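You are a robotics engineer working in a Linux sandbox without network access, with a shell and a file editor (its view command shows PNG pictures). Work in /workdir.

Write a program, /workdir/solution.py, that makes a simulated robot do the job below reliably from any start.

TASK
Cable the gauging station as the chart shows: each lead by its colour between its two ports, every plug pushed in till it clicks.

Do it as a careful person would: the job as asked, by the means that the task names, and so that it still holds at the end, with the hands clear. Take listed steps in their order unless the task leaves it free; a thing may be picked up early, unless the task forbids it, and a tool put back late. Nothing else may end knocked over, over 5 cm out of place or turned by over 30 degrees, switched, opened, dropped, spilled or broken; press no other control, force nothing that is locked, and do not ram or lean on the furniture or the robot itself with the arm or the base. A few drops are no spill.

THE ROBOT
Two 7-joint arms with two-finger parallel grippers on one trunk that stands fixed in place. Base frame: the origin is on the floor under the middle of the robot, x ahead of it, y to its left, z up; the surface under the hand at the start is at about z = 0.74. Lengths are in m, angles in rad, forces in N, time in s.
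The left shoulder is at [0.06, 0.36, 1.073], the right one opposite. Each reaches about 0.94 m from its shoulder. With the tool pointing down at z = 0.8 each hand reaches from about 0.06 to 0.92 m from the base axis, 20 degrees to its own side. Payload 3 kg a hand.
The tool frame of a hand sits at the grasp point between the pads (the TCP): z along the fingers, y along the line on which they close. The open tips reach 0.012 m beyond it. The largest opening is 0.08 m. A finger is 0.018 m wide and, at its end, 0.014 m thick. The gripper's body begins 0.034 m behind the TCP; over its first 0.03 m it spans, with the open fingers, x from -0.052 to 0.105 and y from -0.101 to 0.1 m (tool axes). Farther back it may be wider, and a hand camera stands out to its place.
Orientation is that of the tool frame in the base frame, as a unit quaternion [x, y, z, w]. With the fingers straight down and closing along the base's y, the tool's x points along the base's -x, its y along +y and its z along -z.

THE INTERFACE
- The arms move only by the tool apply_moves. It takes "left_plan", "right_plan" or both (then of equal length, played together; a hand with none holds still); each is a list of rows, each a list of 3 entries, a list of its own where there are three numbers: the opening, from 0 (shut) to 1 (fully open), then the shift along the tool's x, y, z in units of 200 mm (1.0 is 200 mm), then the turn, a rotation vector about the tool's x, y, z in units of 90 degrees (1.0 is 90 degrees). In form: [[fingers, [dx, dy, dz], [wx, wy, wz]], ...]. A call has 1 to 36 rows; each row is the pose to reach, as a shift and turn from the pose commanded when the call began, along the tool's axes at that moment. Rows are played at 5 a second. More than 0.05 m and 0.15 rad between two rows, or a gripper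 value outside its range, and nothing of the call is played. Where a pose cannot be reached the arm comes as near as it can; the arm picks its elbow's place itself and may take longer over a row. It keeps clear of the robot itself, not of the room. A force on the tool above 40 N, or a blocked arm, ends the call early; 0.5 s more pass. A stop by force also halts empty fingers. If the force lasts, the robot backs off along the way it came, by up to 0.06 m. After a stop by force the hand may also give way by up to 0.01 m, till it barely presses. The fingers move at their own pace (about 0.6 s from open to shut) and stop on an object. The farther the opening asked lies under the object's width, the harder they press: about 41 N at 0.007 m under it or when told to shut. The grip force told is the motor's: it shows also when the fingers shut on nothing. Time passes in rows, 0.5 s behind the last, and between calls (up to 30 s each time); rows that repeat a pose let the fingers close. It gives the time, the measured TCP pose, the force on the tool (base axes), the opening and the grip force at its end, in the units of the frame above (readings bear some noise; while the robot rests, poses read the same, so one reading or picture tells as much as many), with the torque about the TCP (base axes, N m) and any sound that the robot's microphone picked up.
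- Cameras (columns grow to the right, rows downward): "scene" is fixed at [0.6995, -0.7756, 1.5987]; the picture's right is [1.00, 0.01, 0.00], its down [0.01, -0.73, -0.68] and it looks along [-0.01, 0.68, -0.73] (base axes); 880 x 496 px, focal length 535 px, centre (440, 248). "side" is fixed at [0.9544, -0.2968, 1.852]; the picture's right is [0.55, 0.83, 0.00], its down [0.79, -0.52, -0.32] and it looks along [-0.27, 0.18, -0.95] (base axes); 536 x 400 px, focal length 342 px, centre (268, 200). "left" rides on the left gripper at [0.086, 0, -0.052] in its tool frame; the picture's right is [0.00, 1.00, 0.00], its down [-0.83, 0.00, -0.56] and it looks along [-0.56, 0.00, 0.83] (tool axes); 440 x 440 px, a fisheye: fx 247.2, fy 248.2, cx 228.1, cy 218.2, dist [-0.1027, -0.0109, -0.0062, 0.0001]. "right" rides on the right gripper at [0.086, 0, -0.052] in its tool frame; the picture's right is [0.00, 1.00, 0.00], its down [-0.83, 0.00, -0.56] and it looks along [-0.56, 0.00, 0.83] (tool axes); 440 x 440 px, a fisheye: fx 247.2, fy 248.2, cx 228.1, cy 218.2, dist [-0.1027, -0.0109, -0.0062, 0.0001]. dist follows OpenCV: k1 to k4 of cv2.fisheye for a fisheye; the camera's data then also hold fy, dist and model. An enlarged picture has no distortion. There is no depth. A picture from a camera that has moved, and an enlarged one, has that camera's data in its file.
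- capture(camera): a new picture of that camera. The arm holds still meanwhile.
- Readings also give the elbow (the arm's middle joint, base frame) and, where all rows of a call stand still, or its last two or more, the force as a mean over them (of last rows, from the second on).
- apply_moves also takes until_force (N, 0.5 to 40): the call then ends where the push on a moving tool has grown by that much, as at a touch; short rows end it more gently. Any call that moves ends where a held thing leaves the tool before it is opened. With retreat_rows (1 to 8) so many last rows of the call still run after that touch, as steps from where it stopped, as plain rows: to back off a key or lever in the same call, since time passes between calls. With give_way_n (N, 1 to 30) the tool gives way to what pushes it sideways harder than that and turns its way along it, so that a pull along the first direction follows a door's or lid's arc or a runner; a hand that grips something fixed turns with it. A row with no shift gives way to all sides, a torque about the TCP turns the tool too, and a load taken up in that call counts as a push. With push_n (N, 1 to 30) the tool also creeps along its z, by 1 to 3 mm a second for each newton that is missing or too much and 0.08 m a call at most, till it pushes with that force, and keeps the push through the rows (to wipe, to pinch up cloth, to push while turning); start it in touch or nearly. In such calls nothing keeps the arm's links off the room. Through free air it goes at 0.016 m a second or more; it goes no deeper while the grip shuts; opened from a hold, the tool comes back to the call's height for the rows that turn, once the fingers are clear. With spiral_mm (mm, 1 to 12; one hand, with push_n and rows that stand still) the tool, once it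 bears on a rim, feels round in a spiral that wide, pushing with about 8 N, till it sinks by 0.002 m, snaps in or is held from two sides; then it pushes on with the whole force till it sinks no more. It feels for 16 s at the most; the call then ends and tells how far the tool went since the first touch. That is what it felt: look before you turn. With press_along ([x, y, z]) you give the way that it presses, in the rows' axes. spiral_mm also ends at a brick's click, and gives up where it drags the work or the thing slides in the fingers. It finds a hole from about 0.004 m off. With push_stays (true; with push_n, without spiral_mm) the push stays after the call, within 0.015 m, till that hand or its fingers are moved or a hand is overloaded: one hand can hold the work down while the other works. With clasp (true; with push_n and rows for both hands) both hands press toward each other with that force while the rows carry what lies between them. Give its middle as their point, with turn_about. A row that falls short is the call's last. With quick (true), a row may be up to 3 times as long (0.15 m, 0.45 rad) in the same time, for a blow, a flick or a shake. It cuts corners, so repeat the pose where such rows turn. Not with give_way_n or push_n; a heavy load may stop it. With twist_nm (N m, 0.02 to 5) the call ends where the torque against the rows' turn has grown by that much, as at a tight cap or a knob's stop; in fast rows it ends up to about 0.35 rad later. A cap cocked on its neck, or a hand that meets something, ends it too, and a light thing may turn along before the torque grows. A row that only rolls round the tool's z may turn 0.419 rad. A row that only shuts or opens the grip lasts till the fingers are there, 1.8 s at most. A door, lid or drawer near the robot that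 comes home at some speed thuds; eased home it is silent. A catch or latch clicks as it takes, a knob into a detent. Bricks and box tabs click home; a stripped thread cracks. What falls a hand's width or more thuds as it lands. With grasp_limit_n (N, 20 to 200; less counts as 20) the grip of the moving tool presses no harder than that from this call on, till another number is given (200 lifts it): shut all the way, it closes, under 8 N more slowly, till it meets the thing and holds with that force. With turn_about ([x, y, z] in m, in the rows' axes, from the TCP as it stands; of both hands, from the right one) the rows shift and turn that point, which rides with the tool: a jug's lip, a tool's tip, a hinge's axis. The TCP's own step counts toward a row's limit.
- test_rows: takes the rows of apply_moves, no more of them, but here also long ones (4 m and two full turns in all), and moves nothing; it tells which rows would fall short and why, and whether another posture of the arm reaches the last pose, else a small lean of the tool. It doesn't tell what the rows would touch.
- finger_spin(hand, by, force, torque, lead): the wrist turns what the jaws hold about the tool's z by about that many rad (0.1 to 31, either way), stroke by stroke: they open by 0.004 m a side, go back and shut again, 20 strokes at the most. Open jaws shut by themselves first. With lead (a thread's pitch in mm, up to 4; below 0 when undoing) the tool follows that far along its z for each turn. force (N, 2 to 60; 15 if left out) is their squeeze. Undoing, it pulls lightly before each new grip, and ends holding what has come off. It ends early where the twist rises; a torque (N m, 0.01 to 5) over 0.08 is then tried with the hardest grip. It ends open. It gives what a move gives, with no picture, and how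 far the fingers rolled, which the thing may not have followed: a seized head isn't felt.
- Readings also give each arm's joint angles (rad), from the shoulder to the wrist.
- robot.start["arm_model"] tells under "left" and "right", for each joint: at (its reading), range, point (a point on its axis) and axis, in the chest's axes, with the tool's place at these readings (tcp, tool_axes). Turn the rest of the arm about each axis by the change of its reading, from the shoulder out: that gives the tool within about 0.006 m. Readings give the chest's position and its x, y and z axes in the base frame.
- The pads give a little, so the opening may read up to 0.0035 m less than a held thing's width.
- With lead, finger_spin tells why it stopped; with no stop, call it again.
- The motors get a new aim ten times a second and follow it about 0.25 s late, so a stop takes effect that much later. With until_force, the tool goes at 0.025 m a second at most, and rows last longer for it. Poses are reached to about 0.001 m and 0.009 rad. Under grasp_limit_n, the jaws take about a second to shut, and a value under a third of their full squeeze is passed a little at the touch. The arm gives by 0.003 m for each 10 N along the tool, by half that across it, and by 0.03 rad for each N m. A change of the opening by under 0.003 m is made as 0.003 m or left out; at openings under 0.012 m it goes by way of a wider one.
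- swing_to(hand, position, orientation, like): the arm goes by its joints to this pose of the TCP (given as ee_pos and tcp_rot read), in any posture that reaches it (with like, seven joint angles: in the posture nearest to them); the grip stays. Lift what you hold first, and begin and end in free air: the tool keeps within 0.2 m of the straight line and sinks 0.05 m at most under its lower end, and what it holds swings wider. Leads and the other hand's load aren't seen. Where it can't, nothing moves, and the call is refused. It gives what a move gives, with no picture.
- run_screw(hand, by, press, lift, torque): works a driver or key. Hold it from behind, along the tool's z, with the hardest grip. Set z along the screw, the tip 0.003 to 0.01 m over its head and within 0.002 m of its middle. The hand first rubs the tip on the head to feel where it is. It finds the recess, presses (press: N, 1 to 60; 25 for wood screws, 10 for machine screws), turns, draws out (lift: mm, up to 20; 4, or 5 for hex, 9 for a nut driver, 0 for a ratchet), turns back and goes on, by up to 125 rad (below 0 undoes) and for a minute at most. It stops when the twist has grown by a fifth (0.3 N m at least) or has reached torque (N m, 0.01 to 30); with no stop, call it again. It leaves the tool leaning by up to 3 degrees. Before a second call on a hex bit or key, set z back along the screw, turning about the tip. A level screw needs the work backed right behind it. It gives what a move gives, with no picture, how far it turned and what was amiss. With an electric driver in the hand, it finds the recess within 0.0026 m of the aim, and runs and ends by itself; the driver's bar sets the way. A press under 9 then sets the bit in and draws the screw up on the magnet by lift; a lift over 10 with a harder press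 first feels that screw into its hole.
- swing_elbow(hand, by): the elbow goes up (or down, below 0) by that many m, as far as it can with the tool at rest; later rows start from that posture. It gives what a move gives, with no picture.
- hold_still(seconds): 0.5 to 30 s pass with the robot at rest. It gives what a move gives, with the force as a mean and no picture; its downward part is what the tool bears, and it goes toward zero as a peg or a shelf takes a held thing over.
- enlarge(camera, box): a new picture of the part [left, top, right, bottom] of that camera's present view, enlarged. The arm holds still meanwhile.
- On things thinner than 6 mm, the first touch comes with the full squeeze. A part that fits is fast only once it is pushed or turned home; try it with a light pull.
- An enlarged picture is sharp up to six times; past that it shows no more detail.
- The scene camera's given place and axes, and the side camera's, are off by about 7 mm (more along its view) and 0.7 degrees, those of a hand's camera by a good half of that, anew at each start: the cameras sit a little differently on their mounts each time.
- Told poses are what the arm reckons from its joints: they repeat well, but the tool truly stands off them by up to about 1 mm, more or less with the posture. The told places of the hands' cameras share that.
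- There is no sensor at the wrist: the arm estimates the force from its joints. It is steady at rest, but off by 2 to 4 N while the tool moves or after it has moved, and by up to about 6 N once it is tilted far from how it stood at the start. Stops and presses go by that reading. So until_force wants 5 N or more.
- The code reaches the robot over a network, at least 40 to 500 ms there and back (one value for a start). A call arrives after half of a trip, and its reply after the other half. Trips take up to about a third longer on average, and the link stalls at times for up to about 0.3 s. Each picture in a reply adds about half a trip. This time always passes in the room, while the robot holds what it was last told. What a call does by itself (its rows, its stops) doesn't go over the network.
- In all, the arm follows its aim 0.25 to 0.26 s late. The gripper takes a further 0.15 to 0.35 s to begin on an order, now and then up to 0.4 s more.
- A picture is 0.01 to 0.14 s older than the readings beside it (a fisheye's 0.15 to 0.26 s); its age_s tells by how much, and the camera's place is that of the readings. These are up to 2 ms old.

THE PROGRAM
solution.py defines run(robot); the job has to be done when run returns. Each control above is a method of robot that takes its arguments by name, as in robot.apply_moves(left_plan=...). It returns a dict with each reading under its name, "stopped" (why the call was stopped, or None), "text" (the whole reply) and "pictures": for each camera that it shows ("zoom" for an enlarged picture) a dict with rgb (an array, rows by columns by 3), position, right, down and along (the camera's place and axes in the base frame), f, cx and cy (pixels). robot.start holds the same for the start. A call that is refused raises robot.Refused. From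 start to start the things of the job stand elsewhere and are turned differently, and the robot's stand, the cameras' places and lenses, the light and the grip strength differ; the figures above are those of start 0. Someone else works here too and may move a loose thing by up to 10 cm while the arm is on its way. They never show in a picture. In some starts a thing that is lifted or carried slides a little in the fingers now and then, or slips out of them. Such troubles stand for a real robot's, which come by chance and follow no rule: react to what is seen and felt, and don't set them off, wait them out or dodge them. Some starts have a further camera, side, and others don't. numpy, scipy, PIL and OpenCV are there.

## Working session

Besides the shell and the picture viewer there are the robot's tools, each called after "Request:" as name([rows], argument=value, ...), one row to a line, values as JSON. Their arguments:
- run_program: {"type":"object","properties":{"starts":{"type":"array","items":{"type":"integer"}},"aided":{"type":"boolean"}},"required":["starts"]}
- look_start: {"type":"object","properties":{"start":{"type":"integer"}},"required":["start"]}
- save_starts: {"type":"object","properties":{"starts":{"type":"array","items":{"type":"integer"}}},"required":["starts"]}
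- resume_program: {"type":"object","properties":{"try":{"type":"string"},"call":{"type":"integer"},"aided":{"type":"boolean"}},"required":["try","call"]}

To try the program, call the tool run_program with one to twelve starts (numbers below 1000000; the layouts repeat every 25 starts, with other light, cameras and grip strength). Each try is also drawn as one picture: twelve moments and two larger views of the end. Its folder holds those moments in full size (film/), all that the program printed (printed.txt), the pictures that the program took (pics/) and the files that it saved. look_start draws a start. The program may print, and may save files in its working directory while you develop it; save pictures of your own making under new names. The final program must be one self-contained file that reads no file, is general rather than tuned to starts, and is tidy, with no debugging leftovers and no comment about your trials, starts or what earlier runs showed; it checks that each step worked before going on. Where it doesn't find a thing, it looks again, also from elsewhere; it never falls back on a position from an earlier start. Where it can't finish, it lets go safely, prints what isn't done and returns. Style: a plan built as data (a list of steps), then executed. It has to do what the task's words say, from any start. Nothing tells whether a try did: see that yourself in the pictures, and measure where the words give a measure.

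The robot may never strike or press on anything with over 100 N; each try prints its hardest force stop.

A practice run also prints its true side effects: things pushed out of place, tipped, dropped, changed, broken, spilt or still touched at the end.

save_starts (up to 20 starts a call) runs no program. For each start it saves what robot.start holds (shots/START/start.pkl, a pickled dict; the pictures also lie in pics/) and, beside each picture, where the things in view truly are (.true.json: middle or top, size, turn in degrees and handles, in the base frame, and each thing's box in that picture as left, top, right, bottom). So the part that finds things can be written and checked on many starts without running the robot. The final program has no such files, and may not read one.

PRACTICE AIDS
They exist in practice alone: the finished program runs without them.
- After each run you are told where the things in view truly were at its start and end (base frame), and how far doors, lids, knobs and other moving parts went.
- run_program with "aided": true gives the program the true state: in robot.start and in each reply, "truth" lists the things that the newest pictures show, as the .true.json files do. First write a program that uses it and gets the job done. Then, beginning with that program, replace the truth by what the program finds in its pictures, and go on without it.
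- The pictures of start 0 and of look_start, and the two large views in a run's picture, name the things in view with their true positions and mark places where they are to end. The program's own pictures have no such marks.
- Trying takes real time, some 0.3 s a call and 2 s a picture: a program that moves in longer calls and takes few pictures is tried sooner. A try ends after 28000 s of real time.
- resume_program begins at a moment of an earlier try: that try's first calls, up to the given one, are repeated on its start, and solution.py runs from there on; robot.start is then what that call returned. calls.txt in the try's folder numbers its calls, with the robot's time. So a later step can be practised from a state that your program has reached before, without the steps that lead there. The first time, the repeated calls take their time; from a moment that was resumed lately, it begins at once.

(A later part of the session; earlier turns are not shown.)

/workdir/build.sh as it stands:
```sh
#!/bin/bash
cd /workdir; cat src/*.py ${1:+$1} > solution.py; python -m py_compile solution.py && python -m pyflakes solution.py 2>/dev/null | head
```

```bash
cd /workdir && cat dev_log.py dev.py summ.py mkresume.py; ls runs
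```

```text
# ---- development wrapper
import pickle,time,traceback,functools
_run=run
LOG=[]
def _mm(v): return '['+' '.join('%.1f'%(1000*x) for x in v)+']'
def _pl(p): return '%s%s y%.0f t%.1f'%(p.colour,_mm(p.centre),np.degrees(p.yaw),np.degrees(p.tilt))
def run(robot):
    G=globals(); state={'calls':0,'truth':None,'job':None}
    out=open('trace.txt','w')
    def say(*a): out.write(' '.join(map(str,(state['calls'],)+a))+'\n'); out.flush()
    G['say']=say; import builtins; G['print']=lambda *a: (say('NOTE',*a) if str(a[0]).startswith('Trying') else builtins.print(*a))
    class R:
        def __getattr__(s,n):
            f=getattr(robot,n)
            if not callable(f) or n=='Refused': return f
            def g(*a,**k):
                r=f(*a,**k); state['calls']+=1
                if r.get('truth'): state['truth']=r['truth']
                h=[l for l in r['text'].splitlines() if l.startswith('heard') or 'first touch' in l or 'out of reach' in l]
                if r.get('stopped') or h:
                    hand='left' if 'left_plan' in k else 'right'
                    import re
                    st=re.sub(r'; the commanded.*|stopped in | \((left|right) hand\)','',r.get('stopped') or '').replace('the force on the tool changed by as much as was asked','touch').replace('it sank and bears again, or is held from two sides','sank')
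                    hh=' '.join(re.sub(r'the (left|right) tool went since the first touch','went',l)[:130 if 'reach' in l else 60] for l in h)
                    say('   !',st[:110],hh,'F',np.round(r.get(hand+'_contact_force',[0]),0))
                return r
            return g
    ov=Arm.view_of; ol=Arm.look
    def look(s,t,r):
        v=ol(s,t,r); job=state['job']
        import inspect
        tag=[f.function for f in inspect.stack()[1:] if f.function not in('g','look_down')][0]
        LOG.append(dict(tag=tag,call=state['calls'],hand=s.hand,png=cv2.imencode('.png',v.rgb)[1],cam=(v.pose.p,v.pose.r.as_quat()),focal=v.focal,scale=v.scale,centre=v.centre,
            pose=(s.pose.p,s.pose.r.as_quat()),opening=s.read('opening'),seated=dict(job.seated),station=(s.station.p,s.station.r.as_quat()),truth=state['truth'],fits=[]))
        return v
    Arm.look=look
    def truth_of(p):
        if not state['truth']: return ''
        st=state['job'].arm.station.inverse(); tr=state['truth']; tr=tr['things'] if isinstance(tr,dict) else tr
        c=[(np.linalg.norm(st.apply(t['centre'])-p.centre),t) for t in tr if t['name']==p.colour+' plug']
        if not c: return ''
        t=min(c,key=lambda x:x[0])[1]
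        return 'err'+_mm(p.centre-st.apply(t['centre']))+' tilt %s'%t.get('tilt')
    def wrapf(name,fmt):
        f=G[name]
        def g(*a,**k):
            r=f(*a,**k); fmt(r,*a,**k); return r
        G[name]=g
    def wrapm(name,fmt,before=None):
        if not hasattr(Job,name): return
        f=getattr(Job,name)
        def g(*a,**k):
            if before: before(*a,**k)
            try: r=f(*a,**k)
            except Failed as e:
                if not getattr(e,'said',0): say('  FAILED in',name,e,'op %.1f'%(1000*a[0].arm.read('opening')),_mm(a[0].arm.pose.p)); e.said=1
                raise
            if fmt: fmt(r,*a,**k)
            return r
        g.__name__=name; setattr(Job,name,g)
    def f_ly(r,sights,plug):
        LOG[-1]['fits'].append(tuple(r)); say('  fit%d'%len(sights),_pl(r),'agree',np.round(agreement(sights[-1],r),2),truth_of(r))
    def f_held(r,sight,plug,pose):
        LOG[-1]['fits'].append(tuple(r)); LOG[-1]['prior']=tuple(plug); say('  held d',_mm(r.centre-plug.centre),'tip',_mm(r.at(TIP)-plug.at(TIP)),'t%.1f'%np.degrees(r.tilt),'agree',np.round(agreement(sight,r),2),truth_of(r))
    wrapf('fit_lying',f_ly); wrapf('fit_held',f_held)
    oi=Job.__init__
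    def init(s,r): oi(s,r); state['job']=s
    Job.__init__=init
    def f_sv(r,job,*a): LOG[-1]['fits']+=[tuple(p) for p in job.loose]
    wrapm('survey',f_sv)
    wrapm('next_task',lambda r,job,*a: say('PICK',r.action.__name__,r.port or '',r.arm.hand,_pl(r.plug),'c%.1f'%r.cost,'loose %d/%d'%(len(job.loose),len(job.plan)),'views',len(job.sights),'t',round(job.arm.reading['clock'])))
    def b_grasp(job,plug,g,*a): say('  grip s%.0f lean%.0f pitch%.0f op%.0f gap%.1f depth%.1f'%(1000*g.along,np.degrees(g.lean),np.degrees(g.pitch),1000*g.opening,1000*g.gap,1000*g.depth(plug)),_mm(plug.centre) if g.along==0 else '')
    def f_grasp(r,job,plug,g,*a): say('  off',_mm(job.arm.pose.p-g.pose(plug).p),'op %.1f'%(1000*job.arm.read('opening')))
    wrapm('grasp',f_grasp,b_grasp)
    wrapm('draw_out',None,lambda job,d,l: say('  draw_out',l))
    wrapm('free_spot',lambda r,job,p: say('  spot',_mm(r.p)))
    wrapm('push_again',None,lambda job,p,port: say('PUSH_AGAIN',port,_pl(p)))
    wrapf('read_column',lambda T,v,p,sp,o,names: say('  chart',[names[i] for i in T.argmax(1)],np.round(T.max(1),2),'margin %.2f'%np.diff(np.sort(T,1))[:,-1].min()))
    def f_seat(r,sight,plug): LOG[-1]['fits'].append(tuple(r)); say('  seat',r.colour,_mm(r.centre-plug.centre),np.round(agreement(sight,r),2))
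    wrapf('fit_seated',f_seat)
    for n in ['haul','plug_in','sweep','shift','carry','push_home','inspect','measure','insert','hover','lay_down','look_down']: wrapm(n,None)
    G.get('dev_more',lambda *a:None)(say,wrapf,wrapm)
    t0=time.time()
    try: _run(R())
    except Exception: print("CRASH"); say(traceback.format_exc())
    finally:
        pickle.dump(LOG,open('log.pkl','wb'))
        print('seated',len(state['job'].seated),'calls',state['calls'],'real',round(time.time()-t0))
import pickle,glob,json,sys,importlib,types
import numpy as np,cv2
exec(''.join(open(f).read() for f in sorted(glob.glob('/workdir/src/*.py'))))
np.set_printoptions(precision=4,suppress=True,linewidth=160)
def grid(ims,cols,size=None):
    ims=[cv2.resize(i,size,interpolation=cv2.INTER_AREA) if size else i for i in ims]
    while len(ims)%cols: ims.append(np.zeros_like(ims[0]))
    return np.vstack([np.hstack(ims[i:i+cols]) for i in range(0,len(ims),cols)])
def save(im,name='a'): cv2.imwrite(f'/workdir/v/{name}.png',im[:,:,::-1] if im.ndim==3 else im)
def collected(d):
    log,cal=pickle.load(open(d+'/log.pkl','rb')); out={}
    for h,q,p,r in log:
        if h not in cal: continue
        c=cal[h]; st=Pose(c[0],Rotation.from_rotvec(c[1])); me=Pose(c[2],Rotation.from_rotvec(c[3]))
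        out.setdefault(h,[]).append(View(cv2.imdecode(q['rgb'],1),st.inverse()@camera_pose(q)@me,q['f'],np.array([q['cx'],q['cy']])))
    return out,cal
def stat(d):
    V,cal=collected(d)
    for h in cal:
        c=cal[h]; e={}
        for v in V[h][:c[4] if h=='left' else c[4]-len(V['left'])]:
            for n in PORTS:
                px=ring_pixel(v,n,0.004)
                if px is not None: e.setdefault(n,[]).append((px-v.project(port_point(n)))/v.focal*np.linalg.norm(v.pose.p-port_point(n))*1000)
        al=np.vstack(list(e.values()))
        print(d[-7:],h[0],len(V[h]),c[0],round(np.degrees(c[1][2]),1),np.round(c[2]*1000,1),len(al),np.round(al.std(0),2),'worst port',round(max(np.abs(np.mean(x,0)).max() for x in e.values()),2))
class FakeArm:
    def __init__(s,pose,op): s.pose,s.op=pose,op
    def read(s,n): return s.op
def overlay(sight,plugs=()):
    cols={'red':(255,0,0),'yellow':(255,255,0),'green':(0,255,0),'blue':(0,0,255),'black':(0,0,0)}
    im=np.full(sight.view.rgb.shape,200.0)
    for c,s in sight.shares.items(): im=im*(1-s[...,None])+s[...,None]*np.array(cols[c])
    im[sight.hidden]=(120,100,140)
    im=im.astype(np.uint8); raw=sight.view.rgb.copy()
    for p in plugs:
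        lab=draw_plug(sight.blank(),sight.view,p)
        e=cv2.morphologyEx(lab,cv2.MORPH_GRADIENT,np.ones((2,2),np.uint8))>0
        raw[e]=(255,0,255)
    return raw,im
def truth(s):
    th={}
    for f in glob.glob(f'/workdir/shots/{s%25}/pics/*.true.json'):
        for t in json.load(open(f))['things']:
            if 'plug' in t['name']: th[(t['name'],tuple(t['centre']))]=t
    return list(th.values())

def load(run):
    L=pickle.load(open(glob.glob(f'/workdir/runs/{run}')[0]+'/log.pkl','rb'))
    for e in L:
        e['view']=View(cv2.imdecode(e['png'],1),Pose(e['cam'][0],Rotation.from_quat(e['cam'][1])),e['focal'],e['centre'],e.get('scale') or e['focal']/{'survey':0.33,'look_down_on':0.24,'take':0.13,'plug_in':0.1}[e['tag']])
        e['arm']=FakeArm(Pose(e['pose'][0],Rotation.from_quat(e['pose'][1])),e['opening'])
        e['plugs']=[Plug(*f) for f in e['fits']]
    return L
def sight_of(e,**k):
    if e['opening']<0.017 and 'boxes' not in k: k={'boxes':[],'vividness':0.25,**k}
    if e['tag']=='inspect': return Sight(e['view'],e['arm'],boxes=[])
    return Sight(e['view'],e['arm'],[seated_plug(c,p) for p,c in e['seated'].items()] if e['opening']>=0.017 else (),**k)
def show(items,cols=4,size=330,seg=False,name='a'):
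    ims=[]
    for e in items:
        raw,im=overlay(sight_of(e),e['plugs'])
        raw=cv2.resize(raw,(size,size),interpolation=cv2.INTER_AREA); cv2.putText(raw,f"{e['call']} {e['tag'][:9]}",(3,14),0,0.45,(255,0,0),1)
        ims.append(raw)
        if seg: ims.append(cv2.resize(im,(size,size),interpolation=cv2.INTER_AREA))
    save(grid(ims,min(cols,len(ims))),name)
def between(L,a,b,tag=''): return [e for e in L if a<=e['call']<=b and e['tag'].startswith(tag)]
def true_plug(e,p):
    st=Pose(e['station'][0],Rotation.from_quat(e['station'][1])).inverse(); tr=e['truth']; tr=tr['things'] if isinstance(tr,dict) else tr
    t=min([t for t in tr if t['name']==p.colour+' plug'],key=lambda t:np.linalg.norm(st.apply(t['centre'])-p.centre))
    return st.apply(t['centre']),np.radians(t['tilt']-90)
def offline_job(e,plan=None):
    st=pickle.load(open('/workdir/shots/0/start.pkl','rb'))
    job=Job(types.SimpleNamespace(start=st))
    for a in job.arms.values(): a.station=Pose(e['station'][0],Rotation.from_quat(e['station'][1]))
    job.arm=job.arms[e['hand']]; job.seated=dict(e['seated'])
    job.plan=[Step(c,p) for c,ps in {"red": ("DIAM", "CH 3"), "yellow": ("LENGTH", "CH 1"), "blue": ("RUN-OUT", "CH 2"),"green": ("BORE", "CH 4"), "black": ("DATA", "PRINT")}.items() for p in ps if p not in job.seated]
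    return job
import sys,glob,re
for d in sorted(glob.glob(f'/workdir/runs/{sys.argv[1]}*'),key=lambda d:(d[:18],int(d.split('start')[-1]))):
    try: L=open(d+'/trace.txt').read().splitlines()
    except: print(d,'no trace'); continue
    print('==',d.split('/')[-1],'picks',sum('PICK' in l for l in L),'snaps',sum('snap' in l for l in L))
    S=[re.findall(r'-?[0-9.]+',l)[1:] for l in L if ' seat ' in l]
    if S: print('   seats x',min(float(s[0]) for s in S),max(float(s[0]) for s in S),'agree',min(float(s[3]) for s in S),'n',len(S))
    C=[l.split('margin')[1] for l in L if 'chart [' in l]; print('   chart margins',C) if C and (len(C)!=2 or min(map(float,C))<0.12) else None
    blocks=[[]]
    for l in L:
        if 'PICK' in l or 'PUSH_' in l: blocks.append([])
        blocks[-1].append(l)
    n=0
    for b in blocks:
        t='\n'.join(b)
        odd='PUSH_' in t or 'FAILED' in t or 'pop' in t or 'Error' in t or 'NOTE' in t or t.count('held d')>1 or ('PICK' in t and 'snap' not in t) or any('!' in l and 'touch' not in l and 'sank' not in l for l in b)
        if odd:
            for l in b:
                if 'fit1' in l or ' seat ' in l or 'NOTE' in l or ('fit2' in l and len(sys.argv)<3): continue
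                n+=1
                if n<=int(sys.argv[3] if len(sys.argv)>3 else 16): print(re.sub(r' +',' ',l)[:150])
# usage: mkresume.py RUN CALL [extra code]; builds a dev solution.py that carries on from that call
from dev import *
import os
L=load(sys.argv[1]); call=int(sys.argv[2]); cal={}
for e in L:
    m=e['arm'].pose.inverse()@e['view'].pose
    cal[e['hand']]=(e['station'][0].tolist(),e['station'][1].tolist(),m.p.tolist(),m.r.as_quat().tolist())
nxt=next((e for e in L if e['call']>call),L[-1]); last=[e for e in L if e['call']<=call][-1]
os.system('./build.sh dev_log.py')
open('solution.py','a').write(f'''
_logged=run
def run(robot):
    start=dict(robot.hold_still(seconds=0.5)); start['pictures']={{h:robot.capture(camera=h)['pictures'][h] for h in SIDES}}
    class P:
        def __getattr__(s,n): return start if n=='start' else getattr(robot,n)
    def setup(job,_):
        for h,c in {cal!r}.items():
            a=job.arms[h]; a.station=Pose(np.array(c[0])+{0.0009 if int(sys.argv[1][:3])<16 else 0}*Z,Rotation.from_quat(c[1])); a.mount_error=a.told_mount.inverse()@Pose(np.array(c[2]),Rotation.from_quat(c[3]))
        job.arm=job.arms[{last['hand']!r}]; job.seated={nxt['seated']!r}
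        job.plan=[Step(c,p) for c,ps in dict(red=("DIAM","CH 3"),yellow=("LENGTH","CH 1"),blue=("RUN-OUT","CH 2"),green=("BORE","CH 4"),black=("DATA","PRINT")).items() for p in ps if p not in job.seated]
        job.doubtful=list(job.seated)
        {sys.argv[3] if len(sys.argv)>3 else 'pass'}
    STAGES[:3]=[('setup',setup,None)]
    _logged(P())
''')
print(nxt['seated'].keys())
003_start0
004_start0
005_start0
006_start0
007_start0
008_start0
008_start1
008_start2
009_start0
010_start1
010_start2
010_start3
010_start4
010_start5
010_start7
011_start3
012_start15
012_start3
012_start4
012_start7
013_start15
013_start3
013_start4
013_start7
014_start10
014_start11
014_start3
014_start6
014_start8
014_start9
015_start12
015_start13
015_start14
015_start16
015_start17
015_start18
016_start13
017_start3
018_start3
```

```bash
cd /workdir && ./build.sh dev_log.py && grep -c . solution.py && sed -n 1,200p runs/018_start3/trace.txt | cut -c1-170 | tail -50
```

```text
1214
14 PICK haul  left blue[-288.0 101.5 2.2] y180 t0.0 c6.8 loose 0/1 views 7 t 635
19   grip s0 lean0 pitch0 op26 gap0.0 depth2.2 [-241.3 98.5 2.2]
22    ! row 12: touch  F [-1. -1. -1.]
23   off [0.3 -0.4 1.8] op 3.4
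48 PICK haul  left blue[-288.0 8.0 2.2] y180 t0.0 c6.8 loose 0/1 views 7 t 713
52   grip s0 lean0 pitch0 op26 gap0.0 depth2.2 [-241.3 2.8 2.2]
55    ! row 11: touch  F [-1. -1.  0.]
56   off [0.1 0.6 1.7] op 3.6
69 PICK shift  left blue[-225.1 30.0 7.2] y170 t0.0 c2.5 loose 1/1 views 1 t 771
71   fit1 blue[-224.1 30.3 7.2] y170 t0.0 agree [0.95 0.58] err[-3.1 2.2 -1.4] tilt 90
73   grip s0 lean0 pitch0 op26 gap1.5 depth5.7 [-220.2 29.6 7.2]
77   off [-0.1 -0.3 0.4] op 13.9
77   draw_out 0.05
77   spot [-201.8 86.4 15.0]
86 PICK shift  left blue[-223.0 90.7 7.2] y155 t0.0 c2.5 loose 1/1 views 1 t 815
88   fit1 blue[-222.1 90.7 7.2] y154 t0.0 agree [0.94 0.68] err[-2.2 2.6 -1.4] tilt 90
90   grip s0 lean0 pitch0 op26 gap1.5 depth5.7 [-218.5 88.9 7.2]
94   off [0.1 0.8 0.3] op 13.9
94   draw_out 0.05
95   spot [-183.5 13.5 15.0]
104 PICK shift  left blue[-244.4 92.3 7.2] y139 t0.0 c3.3 loose 1/1 views 1 t 857
106   fit1 blue[-243.2 92.0 7.2] y139 t0.0 agree [0.96 0.74] err[-2.3 2.9 -1.4] tilt 90
108   grip s0 lean0 pitch0 op26 gap1.5 depth5.7 [-240.2 89.4 7.2]
112   off [0.2 0.2 0.3] op 13.9
112   draw_out 0.05
112   spot [-203.5 10.4 15.0]
```

Request:
run_program(starts=[13,18,19,20,21,22,23,24], aided=true)

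```text
start 13: the program ran to its end; ended at 705 s after 319 calls; force stops 0; side effects: none; picture: runs/019_start13/film.png
truly, at the start (base frame, m): red lead middle [0.616, 0.267, 0.744]; red plug middle [0.553, 0.129, 0.747], turned -22.0 degrees; red plug middle [0.595, 0.118, 0.747], turned -20.0 degrees; yellow lead middle [0.72, 0.282, 0.743]; yellow plug middle [0.668, 0.142, 0.747], turned -20.0 degrees; yellow plug middle [0.708, 0.13, 0.747], turned -20.0 degrees; blue lead middle [0.601, 0.357, 0.743]; blue plug middle [0.564, 0.212, 0.747], turned -11.0 degrees; blue plug middle [0.606, 0.205, 0.747], turned -13.0 degrees; green lead middle [0.628, -0.252, 0.743]; green plug middle [0.59, -0.106, 0.747], turned 4.0 degrees; green plug middle [0.632, -0.101, 0.747], turned -117.0 degrees; black lead middle [0.671, -0.133, 0.743]; black plug middle [0.591, -0.007, 0.747], turned -4.0 degrees; black plug middle [0.633, -0.009, 0.747], turned -4.0 degrees; cable chart middle [1.026, -0.308, 0.873], turned -93.0 degrees
truly, at the end (base frame, m): red lead middle [0.679, 0.246, 0.776]; red plug middle [0.76, 0.385, 0.775], turned 179.0 degrees; red plug middle [0.76, 0.08, 0.774], turned 33.0 degrees; yellow lead middle [0.664, 0.306, 0.759]; yellow plug middle [0.76, 0.176, 0.774], turned -133.0 degrees; yellow plug middle [0.76, 0.335, 0.774], turned -93.0 degrees; blue lead middle [0.626, 0.207, 0.756]; blue plug middle [0.76, 0.285, 0.774], turned 50.0 degrees; blue plug middle [0.76, 0.128, 0.774], turned 6.0 degrees; green lead middle [0.626, -0.047, 0.756]; green plug middle [0.76, -0.125, 0.774], turned 117.0 degrees; green plug middle [0.76, 0.032, 0.774], turned -89.0 degrees; black lead middle [0.728, -0.186, 0.754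]; black plug middle [0.76, -0.245, 0.774], turned 23.0 degrees; black plug middle [0.76, -0.016, 0.774], turned -43.0 degrees
seated 10 calls 319 real 425

start 18: the program ran to its end; ended at 930 s after 398 calls; force stops 0; side effects: none; picture: runs/019_start18/film.png
truly, at the start (base frame, m): red lead middle [0.673, 0.117, 0.745]; red plug middle [0.598, -0.012, 0.747], turned -21.0 degrees; red plug middle [0.628, -0.026, 0.748], turned 65.0 degrees; yellow lead middle [0.65, 0.121, 0.745]; yellow plug middle [0.694, -0.029, 0.747], turned 23.0 degrees; yellow plug middle [0.733, 0.001, 0.747], turned 15.0 degrees; blue lead middle [0.572, 0.245, 0.743]; blue plug middle [0.559, 0.092, 0.747], turned -3.0 degrees; blue plug middle [0.586, 0.099, 0.748], turned 82.0 degrees; green lead middle [0.527, -0.265, 0.741]; green plug middle [0.557, -0.117, 0.747], turned 0.0 degrees; green plug middle [0.597, -0.131, 0.747], turned -67.0 degrees; black lead middle [0.745, -0.362, 0.743]; black plug middle [0.71, -0.215, 0.747], turned 3.0 degrees; black plug middle [0.752, -0.211, 0.747], turned 3.0 degrees
truly, at the end (base frame, m): red lead middle [0.675, 0.101, 0.766]; red plug middle [0.76, 0.235, 0.774], turned 87.0 degrees; red plug middle [0.76, -0.069, 0.775], turned 81.0 degrees; yellow lead middle [0.643, 0.12, 0.768]; yellow plug middle [0.76, 0.026, 0.774], turned 88.0 degrees; yellow plug middle [0.76, 0.185, 0.774], turned -89.0 degrees; blue lead middle [0.617, 0.062, 0.767]; blue plug middle [0.76, -0.022, 0.774], turned 90.0 degrees; blue plug middle [0.76, 0.135, 0.774], turned 90.0 degrees; green lead middle [0.626, -0.197, 0.754]; green plug middle [0.76, -0.275, 0.774], turned -177.0 degrees; green plug middle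 [0.76, -0.118, 0.774], turned -126.0 degrees; black lead middle [0.638, -0.28, 0.758]; black plug middle [0.76, -0.395, 0.774], turned -91.0 degrees; black plug middle [0.76, -0.166, 0.774], turned 133.0 degrees
seated 10 calls 398 real 572

start 19: the program ran to its end; ended at 686 s after 316 calls; force stops 0; side effects: none; picture: runs/019_start19/film.png
truly, at the start (base frame, m): red lead middle [0.645, 0.118, 0.745]; red plug middle [0.574, -0.012, 0.747], turned -28.0 degrees; red plug middle [0.613, -0.028, 0.747], turned -26.0 degrees; yellow lead middle [0.742, 0.244, 0.743]; yellow plug middle [0.699, 0.102, 0.747], turned -17.0 degrees; yellow plug middle [0.74, 0.091, 0.747], turned -17.0 degrees; blue lead middle [0.638, 0.249, 0.743]; blue plug middle [0.618, 0.099, 0.747], turned -6.0 degrees; blue plug middle [0.66, 0.099, 0.747], turned -2.0 degrees; green lead middle [0.551, -0.344, 0.743]; green plug middle [0.569, -0.193, 0.747], turned -18.0 degrees; green plug middle [0.61, -0.204, 0.747], turned -18.0 degrees; black lead middle [0.71, -0.231, 0.743]; black plug middle [0.7, -0.081, 0.747], turned -7.0 degrees; black plug middle [0.742, -0.084, 0.747], turned -7.0 degrees
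truly, at the end (base frame, m): red lead middle [0.662, 0.082, 0.763]; red plug middle [0.76, 0.235, 0.774], turned 2.0 degrees; red plug middle [0.76, -0.07, 0.774], turned -96.0 degrees; yellow lead middle [0.62, 0.09, 0.755]; yellow plug middle [0.76, 0.026, 0.774], turned -89.0 degrees; yellow plug middle [0.76, 0.185, 0.774], turned -86.0 degrees; blue lead middle [0.632, 0.081, 0.759]; blue plug middle [0.76, 0.135, 0.774], turned 90.0 degrees; blue plug middle [0.76, -0.022, 0.774], turned 135.0 degrees; green lead middle [0.626, -0.197, 0.756]; green plug middle [0.76, -0.275, 0.774], turned 100.0 degrees; green plug middle [0.76, -0.118, 0.774], turned 42.0 degrees; black lead middle [0.721, -0.318, 0.753]; black plug middle [0.76, -0.395, 0.774], turned -93.0 degrees; black plug middle [0.76, -0.166, 0.774], turned 50.0 degrees
seated 10 calls 316 real 442

start 20: the program ran to its end; ended at 832 s after 384 calls; force stops 0; side effects: none; picture: runs/019_start20/film.png
truly, at the start (base frame, m): red lead middle [0.611, 0.208, 0.748]; red plug middle [0.619, 0.063, 0.747], turned 6.0 degrees; red plug middle [0.661, 0.068, 0.747], turned 3.0 degrees; yellow lead middle [0.744, 0.313, 0.743]; yellow plug middle [0.702, 0.168, 0.747], turned -11.0 degrees; yellow plug middle [0.743, 0.162, 0.747], turned -11.0 degrees; blue lead middle [0.613, 0.316, 0.743]; blue plug middle [0.561, 0.174, 0.747], turned -16.0 degrees; blue plug middle [0.602, 0.166, 0.747], turned -14.0 degrees; green lead middle [0.691, -0.176, 0.743]; green plug middle [0.658, -0.031, 0.747], turned 0.0 degrees; green plug middle [0.698, -0.024, 0.747], turned -2.0 degrees; black lead middle [0.717, -0.268, 0.744]; black plug middle [0.683, -0.126, 0.747],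 turned 6.0 degrees; black plug middle [0.728, -0.112, 0.747], turned -3.0 degrees
truly, at the end (base frame, m): red lead middle [0.638, 0.164, 0.764]; red plug middle [0.76, 0.03, 0.774], turned 31.0 degrees; red plug middle [0.76, 0.335, 0.774], turned -117.0 degrees; yellow lead middle [0.617, 0.219, 0.752]; yellow plug middle [0.76, 0.127, 0.773], turned -83.0 degrees; yellow plug middle [0.76, 0.285, 0.773], turned -83.0 degrees; blue lead middle [0.626, 0.163, 0.754]; blue plug middle [0.76, 0.235, 0.773], turned -1.0 degrees; blue plug middle [0.76, 0.078, 0.774], turned 88.0 degrees; green lead middle [0.72, -0.138, 0.765]; green plug middle [0.76, -0.175, 0.774], turned 90.0 degrees; green plug middle [0.759, -0.018, 0.773], turned -101.0 degrees; black lead middle [0.656, -0.177, 0.755]; black plug middle [0.76, -0.295, 0.774], turned -11.0 degrees; black plug middle [0.76, -0.066, 0.774], turned -149.0 degrees
seated 10 calls 384 real 533

start 21: the program ran to its end; ended at 676 s after 302 calls; force stops 0; side effects: none; picture: runs/019_start21/film.png
truly, at the start (base frame, m): red lead middle [0.666, 0.169, 0.743]; red plug middle [0.679, 0.056, 0.747], turned -29.0 degrees; red plug middle [0.716, 0.036, 0.747], turned -30.0 degrees; yellow lead middle [0.721, 0.301, 0.743]; yellow plug middle [0.662, 0.164, 0.747], turned -17.0 degrees; yellow plug middle [0.702, 0.15, 0.747], turned -122.0 degrees; blue lead middle [0.575, 0.315, 0.743]; blue plug middle [0.546, 0.167, 0.747], turned -6.0 degrees; blue plug middle [0.588, 0.164, 0.747], turned -6.0 degrees; green lead middle [0.585, -0.262, 0.744]; green plug middle [0.566, -0.11, 0.747], turned -8.0 degrees; green plug middle [0.608, -0.114, 0.747], turned -9.0 degrees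; black lead middle [0.633, -0.228, 0.744]; black plug middle [0.67, -0.088, 0.747], turned -24.0 degrees; black plug middle [0.709, -0.091, 0.747], turned -28.0 degrees
truly, at the end (base frame, m): red lead middle [0.665, 0.176, 0.758]; red plug middle [0.76, 0.03, 0.774], turned 84.0 degrees; red plug middle [0.76, 0.335, 0.774], turned -88.0 degrees; yellow lead middle [0.618, 0.205, 0.755]; yellow plug middle [0.76, 0.126, 0.774], turned 97.0 degrees; yellow plug middle [0.76, 0.285, 0.773], turned -80.0 degrees; blue lead middle [0.632, 0.181, 0.756]; blue plug middle [0.76, 0.236, 0.774], turned -19.0 degrees; blue plug middle [0.76, 0.079, 0.774], turned 26.0 degrees; green lead middle [0.659, -0.156, 0.772]; green plug middle [0.76, -0.175, 0.774], turned 123.0 degrees; green plug middle [0.76, -0.018, 0.774], turned 109.0 degrees; black lead middle [0.626, -0.179, 0.761]; black plug middle [0.76, -0.066, 0.774], turned -85.0 degrees; black plug middle [0.76, -0.295, 0.774], turned -88.0 degrees
seated 10 calls 302 real 402

start 22: the program ran to its end; ended at 859 s after 372 calls; force stops 1, the hardest at 40 N; side effects: none; picture: runs/019_start22/film.png
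truly, at the start (base frame, m): red lead middle [0.588, 0.317, 0.744]; red plug middle [0.554, 0.171, 0.747], turned -9.0 degrees; red plug middle [0.596, 0.167, 0.747], turned -9.0 degrees; yellow lead middle [0.713, 0.4, 0.743]; yellow plug middle [0.675, 0.255, 0.747], turned -13.0 degrees; yellow plug middle [0.721, 0.247, 0.747], turned -2.0 degrees; blue lead middle [0.642, 0.508, 0.743]; blue plug middle [0.617, 0.353, 0.747], turned -11.0 degrees; blue plug middle [0.663, 0.365, 0.747], turned -6.0 degrees; green lead middle [0.739, -0.027, 0.744]; green plug middle [0.7, 0.107, 0.747], turned 24.0 degrees; green plug middle [0.738, 0.126, 0.747], turned 23.0 degrees; black lead middle [0.713, -0.159, 0.743]; black plug middle [0.675, -0.012, 0.747], turned 4.0 degrees; black plug middle [0.717, -0.008, 0.747], turned 3.0 degrees
truly, at the end (base frame, m): red lead middle [0.647, 0.293, 0.771]; red plug middle [0.76, 0.435, 0.774], turned -63.0 degrees; red plug middle [0.76, 0.13, 0.774], turned 53.0 degrees; yellow lead middle [0.616, 0.293, 0.761]; yellow plug middle [0.76, 0.226, 0.774], turned 30.0 degrees; yellow plug middle [0.76, 0.385, 0.774], turned -89.0 degrees; blue lead middle [0.618, 0.277, 0.757]; blue plug middle [0.76, 0.178, 0.774], turned -148.0 degrees; blue plug middle [0.76, 0.335, 0.774], turned 140.0 degrees; green lead middle [0.644, -0.022, 0.756]; green plug middle [0.76, -0.075, 0.774], turned -92.0 degrees; green plug middle [0.76, 0.082, 0.774], turned -19.0 degrees; black lead middle [0.639, -0.078, 0.756]; black plug middle [0.76, -0.194, 0.774], turned 85.0 degrees; black plug middle [0.76, 0.034, 0.774], turned -90.0 degrees
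seated 10 calls 372 real 533

start 23: the program ran to its end; ended at 899 s after 400 calls; force stops 0; side effects: none; picture: runs/019_start23/film.png
truly, at the start (base frame, m): red lead middle [0.722, 0.177, 0.745]; red plug middle [0.664, 0.043, 0.747], turned -25.0 degrees; red plug middle [0.703, 0.028, 0.747], turned -25.0 degrees; yellow lead middle [0.694, 0.298, 0.743]; yellow plug middle [0.692, 0.147, 0.747], turned 0.0 degrees; yellow plug middle [0.733, 0.152, 0.747], turned 5.0 degrees; blue lead middle [0.549, 0.347, 0.743]; blue plug middle [0.567, 0.197, 0.747], turned 12.0 degrees; blue plug middle [0.608, 0.208, 0.747], turned 12.0 degrees; green lead middle [0.58, -0.171, 0.744]; green plug middle [0.568, -0.021, 0.747], turned -3.0 degrees; green plug middle [0.603, -0.022, 0.747], turned -10.0 degrees; black lead middle [0.616, -0.204, 0.744]; black plug middle [0.655, -0.061, 0.747], turned -20.0 degrees; black plug middle [0.693, -0.07, 0.747], turned -27.0 degrees
truly, at the end (base frame, m): red lead middle [0.642, 0.191, 0.755]; red plug middle [0.76, 0.03, 0.774], turned 87.0 degrees; red plug middle [0.76, 0.335, 0.774], turned -90.0 degrees; yellow lead middle [0.654, 0.259, 0.754]; yellow plug middle [0.76, 0.126, 0.774], turned -75.0 degrees; yellow plug middle [0.76, 0.285, 0.774], turned -173.0 degrees; blue lead middle [0.628, 0.152, 0.758]; blue plug middle [0.76, 0.234, 0.774], turned -38.0 degrees; blue plug middle [0.76, 0.078, 0.774], turned 177.0 degrees; green lead middle [0.63, -0.102, 0.755]; green plug middle [0.76, -0.175, 0.774], turned -160.0 degrees; green plug middle [0.76, -0.018, 0.773], turned 179.0 degrees; black lead middle [0.623, -0.175, 0.755]; black plug middle [0.76, -0.066, 0.774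], turned 117.0 degrees; black plug middle [0.76, -0.295, 0.774], turned -89.0 degrees
seated 10 calls 400 real 587

start 24: the program ran to its end; ended at 608 s after 279 calls; force stops 0; side effects: none; picture: runs/019_start24/film.png
truly, at the start (base frame, m): red lead middle [0.646, 0.283, 0.743]; red plug middle [0.598, 0.138, 0.747], turned -10.0 degrees; red plug middle [0.64, 0.133, 0.747], turned -10.0 degrees; yellow lead middle [0.728, 0.34, 0.743]; yellow plug middle [0.688, 0.197, 0.747], turned -15.0 degrees; yellow plug middle [0.729, 0.187, 0.747], turned -16.0 degrees; blue lead middle [0.55, 0.415, 0.743]; blue plug middle [0.566, 0.264, 0.747], turned 11.0 degrees; blue plug middle [0.606, 0.274, 0.747], turned 11.0 degrees; green lead middle [0.643, -0.107, 0.743]; green plug middle [0.633, 0.044, 0.747], turned -3.0 degrees; green plug middle [0.675, 0.041, 0.747], turned -5.0 degrees; black lead middle [0.707, -0.197, 0.743]; black plug middle [0.663, -0.051, 0.748], turned -174.0 degrees; black plug middle [0.705, -0.046, 0.747], turned 5.0 degrees
truly, at the end (base frame, m): red lead middle [0.709, 0.251, 0.761]; red plug middle [0.76, 0.385, 0.774], turned 27.0 degrees; red plug middle [0.76, 0.08, 0.774], turned 90.0 degrees; yellow lead middle [0.618, 0.269, 0.753]; yellow plug middle [0.76, 0.176, 0.774], turned -88.0 degrees; yellow plug middle [0.76, 0.335, 0.774], turned -89.0 degrees; blue lead middle [0.673, 0.268, 0.757]; blue plug middle [0.76, 0.285, 0.774], turned -31.0 degrees; blue plug middle [0.76, 0.128, 0.774], turned -92.0 degrees; green lead middle [0.616, -0.051, 0.755]; green plug middle [0.76, 0.032, 0.774], turned -87.0 degrees; green plug middle [0.76, -0.125, 0.774], turned 4.0 degrees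; black lead middle [0.626, -0.128, 0.758]; black plug middle [0.76, -0.016, 0.774], turned 52.0 degrees; black plug middle [0.76, -0.245, 0.774], turned -88.0 degrees
seated 10 calls 279 real 387
```

```bash
cd /workdir && python summ.py 019 x 26
```

```text
== 019_start13 picks 11 snaps 10
   seats x 0.4 1.6 agree 0.93 n 10
61 PICK plug_in DIAM left red[-227.5 46.3 7.2] y-108 t0.0 c1.0 loose 9/9 views 2 t 109
66 fit2 red[-226.9 48.4 7.5] y-108 t-1.0 agree [0.98 0.78] err[-0.1 -0.2 0.4] tilt 90
66 grip s-5 lean0 pitch0 op26 gap1.5 depth6.0 
70 off [0.6 0.5 0.3] op 13.7
75 held d [-3.5 1.0 0.2] tip [-3.5 1.1 0.3] t0.3 agree [0.95 0.56] err[-4.2 0.9 1.9] tilt 90
78 ! row 3: sank went: [0.009, -0.0009, 0.0039] F [-2. 0. -0.]
82 held d [1.1 0.8 -0.6] tip [1.1 0.8 -1.2] t-1.3 agree [0.97 0. ] err[-2.2 0.8 2.1] tilt 87
85 ! row 3: sank went: [0.0108, -0.0002, 0.003] heard: snap F [-4. 0. -0.]
215 PICK shift right red[-163.4 100.5 7.2] y-104 t0.0 c2.8 loose 3/3 views 2 t 472
219 grip s0 lean-0 pitch0 op26 gap1.5 depth5.7 [-171.0 70.4 7.2]
223 off [0.0 -0.7 -0.3] op 7.4
223 draw_out 0.05
224 spot [-174.6 35.9 15.0]
== 019_start18 picks 17 snaps 10
   seats x 0.1 1.9 agree 0.92 n 10
86 PICK sweep right black[-27.2 -143.4 7.2] y82 t0.0 c1.5 loose 8/8 views 2 t 183
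102 PICK sweep right black[-40.5 -205.3 7.2] y85 t0.0 c1.5 loose 8/8 views 2 t 220
215 PICK shift right red[-207.9 68.6 7.2] y-118 t0.0 c2.8 loose 4/4 views 2 t 485
219 grip s0 lean-0 pitch0 op26 gap1.5 depth5.7 [-223.8 38.6 7.2]
223 off [-0.9 -0.1 -0.2] op 7.3
223 draw_out 0.05
224 spot [-171.0 -36.5 15.0]
235 PICK plug_in DIAM left red[-176.3 17.1 7.2] y-78 t0.0 c2.2 loose 4/4 views 2 t 535
241 fit2 red[-177.7 18.1 7.8] y-78 t-1.4 agree [0.99 0.85] err[0.9 -1.9 1.5] tilt 90
241 grip s-14 lean0 pitch0 op20 gap1.5 depth6.5 
244 ! row 10: touch F [1. 0. 2.]
244 FAILED in grasp the fingers met something op 20.1 [-179.7 31.3 20.4]
249 PICK shift left blue[-222.0 158.5 7.2] y-81 t0.0 c4.3 loose 4/4 views 1 t 571
253 grip s0 lean0 pitch0 op26 gap0.0 depth2.2 [-239.4 268.5 2.2]
257 off [0.2 -0.4 0.1] op 2.6
257 draw_out 0.05
257 spot [-218.4 131.1 13.7]
267 PICK plug_in RUN-OUT left blue[-182.5 88.5 7.2] y-93 t0.0 c1.0 loose 4/4 views 1 t 618
272 fit2 blue[-182.4 89.2 8.0] y-94 t-0.1 agree [0.97 0.82] err[0.1 -1.8 1.6] tilt 90
272 grip s-5 lean0 pitch0 op26 gap4.8 depth3.2 
276 FAILED in grasp the fingers don't hold the plug op 16.8 [-181.9 94.3 18.2]
282 PICK shift left red[-186.9 -11.5 7.2] y-89 t0.0 c3.0 loose 4/4 views 1 t 655
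286 grip s0 lean0 pitch0 op20 gap1.5 depth5.7 [-186.5 -41.8 7.2]
290 off [0.3 0.6 0.3] op 7.6
290 draw_out 0.05
291 spot [-87.0 -18.5 15.0]
== 019_start19 picks 12 snaps 10
   seats x 0.6 2.3 agree 0.88 n 10
62 PICK sweep right black[-37.4 -15.0 7.2] y85 t0.0 c1.5 loose 9/9 views 2 t 117
244 PICK shift left blue[-160.5 169.1 7.2] y-87 t0.0 c4.1 loose 2/2 views 1 t 526
248 grip s0 lean0 pitch0 op20 gap0.0 depth2.2 [-163.1 229.7 2.2]
251 ! row 12: touch F [0. 0. 0.]
252 off [-0.2 -0.1 2.6] op 2.9
252 draw_out 0.05
253 spot [-227.2 153.7 13.5]
== 019_start20 picks 14 snaps 10
   seats x -1.5 2.5 agree 0.73 n 20
60 PICK plug_in DATA right black[-50.9 -142.1 7.2] y91 t0.0 c1.2 loose 9/9 views 2 t 103
66 fit2 black[-51.1 -140.8 6.6] y91 t-0.1 agree [0.98 0.68] err[1.4 1.1 -0.8] tilt 90
66 grip s-5 lean-12 pitch0 op20 gap0.0 depth1.7 
69 ! row 11: touch F [-2. 1. 4.]
69 FAILED in grasp the fingers met something op 19.8 [-54.6 -145.5 21.4]
203 PICK sweep right black[-47.0 -156.8 7.2] y62 t0.0 c2.7 loose 4/4 views 3 t 434
268 PICK sweep left red[-66.3 94.3 7.2] y-52 t0.0 c4.0 loose 2/2 views 2 t 568
283 PICK shift left red[-75.9 94.8 7.2] y-47 t0.0 c4.8 loose 2/2 views 1 t 603
287 grip s0 lean0 pitch0 op26 gap0.0 depth2.2 [-148.3 149.8 2.2]
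291 off [0.3 -0.4 1.0] op 3.2
291 draw_out 0.05
292 spot [-208.3 34.5 13.6]
304 ! heard: thud F [-0. -1. 1.]
361 PUSH_AGAIN DIAM red[-21.0 304.5 34.1] y0 t0.0
364 grip s-8 lean0 pitch0 op26 gap0.0 depth7.0 
368 off [0.2 1.5 0.5] op 13.8
369 ! went: [0.0012, 0.0002, 0.0] F [-7. 3. -2.]
== 019_start21 picks 11 snaps 10
   seats x 0.7 2.1 agree 0.84 n 10
232 PICK plug_in PRINT right black[-122.5 -186.9 7.2] y82 t0.0 c0.4 loose 2/2 views 2 t 517
238 fit2 black[-122.1 -185.9 8.2] y82 t-1.6 agree [0.99 0.71] err[0.4 0.4 2.6] tilt 90
238 grip s-5 lean-0 pitch0 op26 gap1.5 depth6.6 
242 off [0.2 0.2 -0.0] op 14.0
243 ! row 10: the held thing left the tool F [ 2. -0. 0.]
243 FAILED in carry the right hand was held up op 0.0 [-122.7 -190.7 55.1]
== 019_start22 picks 14 snaps 10
   seats x -0.2 2.1 agree 0.89 n 10
38 PICK shift left green[-42.1 -5.6 7.2] y116 t0.0 c4.0 loose 10/10 views 2 t 54
42 grip s0 lean12 pitch0 op20 gap0.0 depth2.3 [-57.4 26.0 7.2]
46 off [-0.1 0.6 0.3] op 7.8
46 draw_out 0.05
47 spot [-106.8 71.3 18.2]
106 PICK plug_in DIAM left red[-225.9 37.5 7.2] y-95 t0.0 c2.3 loose 8/8 views 2 t 220
111 fit2 red[-226.3 39.5 8.0] y-95 t-1.4 agree [0.98 0.8 ] err[-1.0 0.5 -0.2] tilt 90
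111 grip s-5 lean0 pitch0 op26 gap1.5 depth6.5 
115 ! row 1: the force on the tool passed its limit at 40 N (the readings are from after the stop) F [-2. 3. 3.]
115 off [0.8 -0.3 0.0] op 14.0
120 held d [-1.8 2.0 -1.6] tip [-1.8 1.7 -1.9] t-0.6 agree [0.98 0.92] err[-2.3 1.5 0.8] tilt 91
123 ! row 3: sank went: [0.008, 0.0002, 0.001] heard: snap F [-4. 1. -1.]
131 PICK plug_in DATA right black[-104.7 -142.2 7.2] y98 t0.0 c0.4 loose 7/7 views 2 t 282
137 fit2 black[-105.4 -142.4 7.8] y96 t-1.4 agree [0.99 0.75] err[0.6 0.9 1.8] tilt 90
137 grip s-11 lean-0 pitch0 op26 gap1.5 depth6.4 
141 FAILED in grasp the fingers don't hold the plug op 16.0 [-104.1 -153.3 13.7]
174 PICK sweep right black[-63.5 -137.1 7.2] y96 t0.0 c1.5 loose 6/6 views 2 t 388
239 PICK plug_in CH 4 right green[-152.3 -7.2 7.2] y98 t0.0 c0.6 loose 4/4 views 2 t 532
244 fit2 green[-152.1 -6.5 6.8] y98 t0.1 agree [0.85 0.37] err[0.0 0.9 0.8] tilt 90
244 grip s-5 lean-0 pitch15 op26 gap1.5 depth3.8 
248 off [-0.8 0.1 0.3] op 14.0
252 held d [2.9 0.9 -0.7] tip [2.7 1.0 1.6] t4.9 agree [0.97 0. ] err[4.5 -0.2 -0.5] tilt 90
255 ! row 3: sank went: [0.0033, 0.0001, 0.0007] F [-4. 0. -1.]
259 held d [1.5 0.4 -0.1] tip [1.5 0.2 1.3] t2.3 agree [0.96 0. ] err[5.7 0.1 -1.3] tilt 85
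262 ! row 3: sank went: [0.0026, -0.0004, 0.0012] F [-3. -3. -2.]
263 spot [-127.4 50.6 19.9]
== 019_start23 picks 15 snaps 10
   seats x -2.6 1.8 agree 0.91 n 20
161 PICK plug_in PRINT right black[-87.4 -77.3 7.2] y39 t0.0 c1.7 loose 5/5 views 2 t 340
166 fit2 black[-89.3 -78.7 8.7] y38 t-1.5 agree [1. 0.8] err[0.6 -1.2 1.2] tilt 90
166 grip s-5 lean-0 pitch0 op26 gap4.8 depth3.8 
170 off [-0.6 0.4 0.7] op 13.9
174 held d [-2.0 0.4 6.5] tip [-2.2 -0.0 9.3] t5.3 agree [0.94 0. ] err[-3.5 -1.1 6.7] tilt 91
177 ! went: [0.0002, 0.0, 0.0008] F [-5. 0. -3.]
181 held d [0.6 0.8 -5.3] tip [0.5 1.0 -8.1] t-5.3 agree [0.93 0.88] err[-2.3 -0.3 2.2] tilt 86
184 ! row 3: sank went: [0.0086, 0.0003, 0.0007] heard: snap F [-1. -1. -1.]
237 PICK shift left blue[-143.4 157.8 7.2] y-95 t0.0 c4.1 loose 2/2 views 1 t 518
241 grip s0 lean0 pitch0 op26 gap0.0 depth2.2 [-144.4 249.5 2.2]
245 off [0.3 -0.0 0.5] op 3.5
245 draw_out 0.05
246 spot [-211.0 77.6 13.7]
256 PICK plug_in CH 2 left blue[-124.7 139.5 7.2] y18 t0.0 c3.2 loose 2/2 views 1 t 567
261 fit2 blue[-124.7 139.1 7.3] y18 t-0.1 agree [0.97 0.88] err[2.4 0.1 0.2] tilt 90
261 grip s-5 lean-0 pitch0 op26 gap4.8 depth2.5 
265 FAILED in grasp the fingers don't hold the plug op 17.5 [-129.3 137.8 17.9]
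271 PICK shift left blue[-127.1 152.2 7.2] y19 t0.0 c4.7 loose 2/2 views 1 t 597
275 grip s0 lean-0 pitch0 op20 gap1.5 depth5.7 [-147.3 144.6 7.2]
278 ! row 11: touch F [-0. -0. 2.]
279 off [0.2 -0.7 2.8] op 14.1
279 draw_out 0.05
280 spot [-222.0 175.5 14.9]
311 PICK shift left red[-85.5 147.8 7.2] y-79 t0.0 c5.3 loose 1/1 views 1 t 685
315 grip s0 lean0 pitch15 op26 gap1.5 depth4.2 [-79.7 119.9 7.2]
319 off [0.5 0.0 -0.4] op 7.8
== 019_start24 picks 10 snaps 10
   seats x 1.1 1.8 agree 0.92 n 10
```

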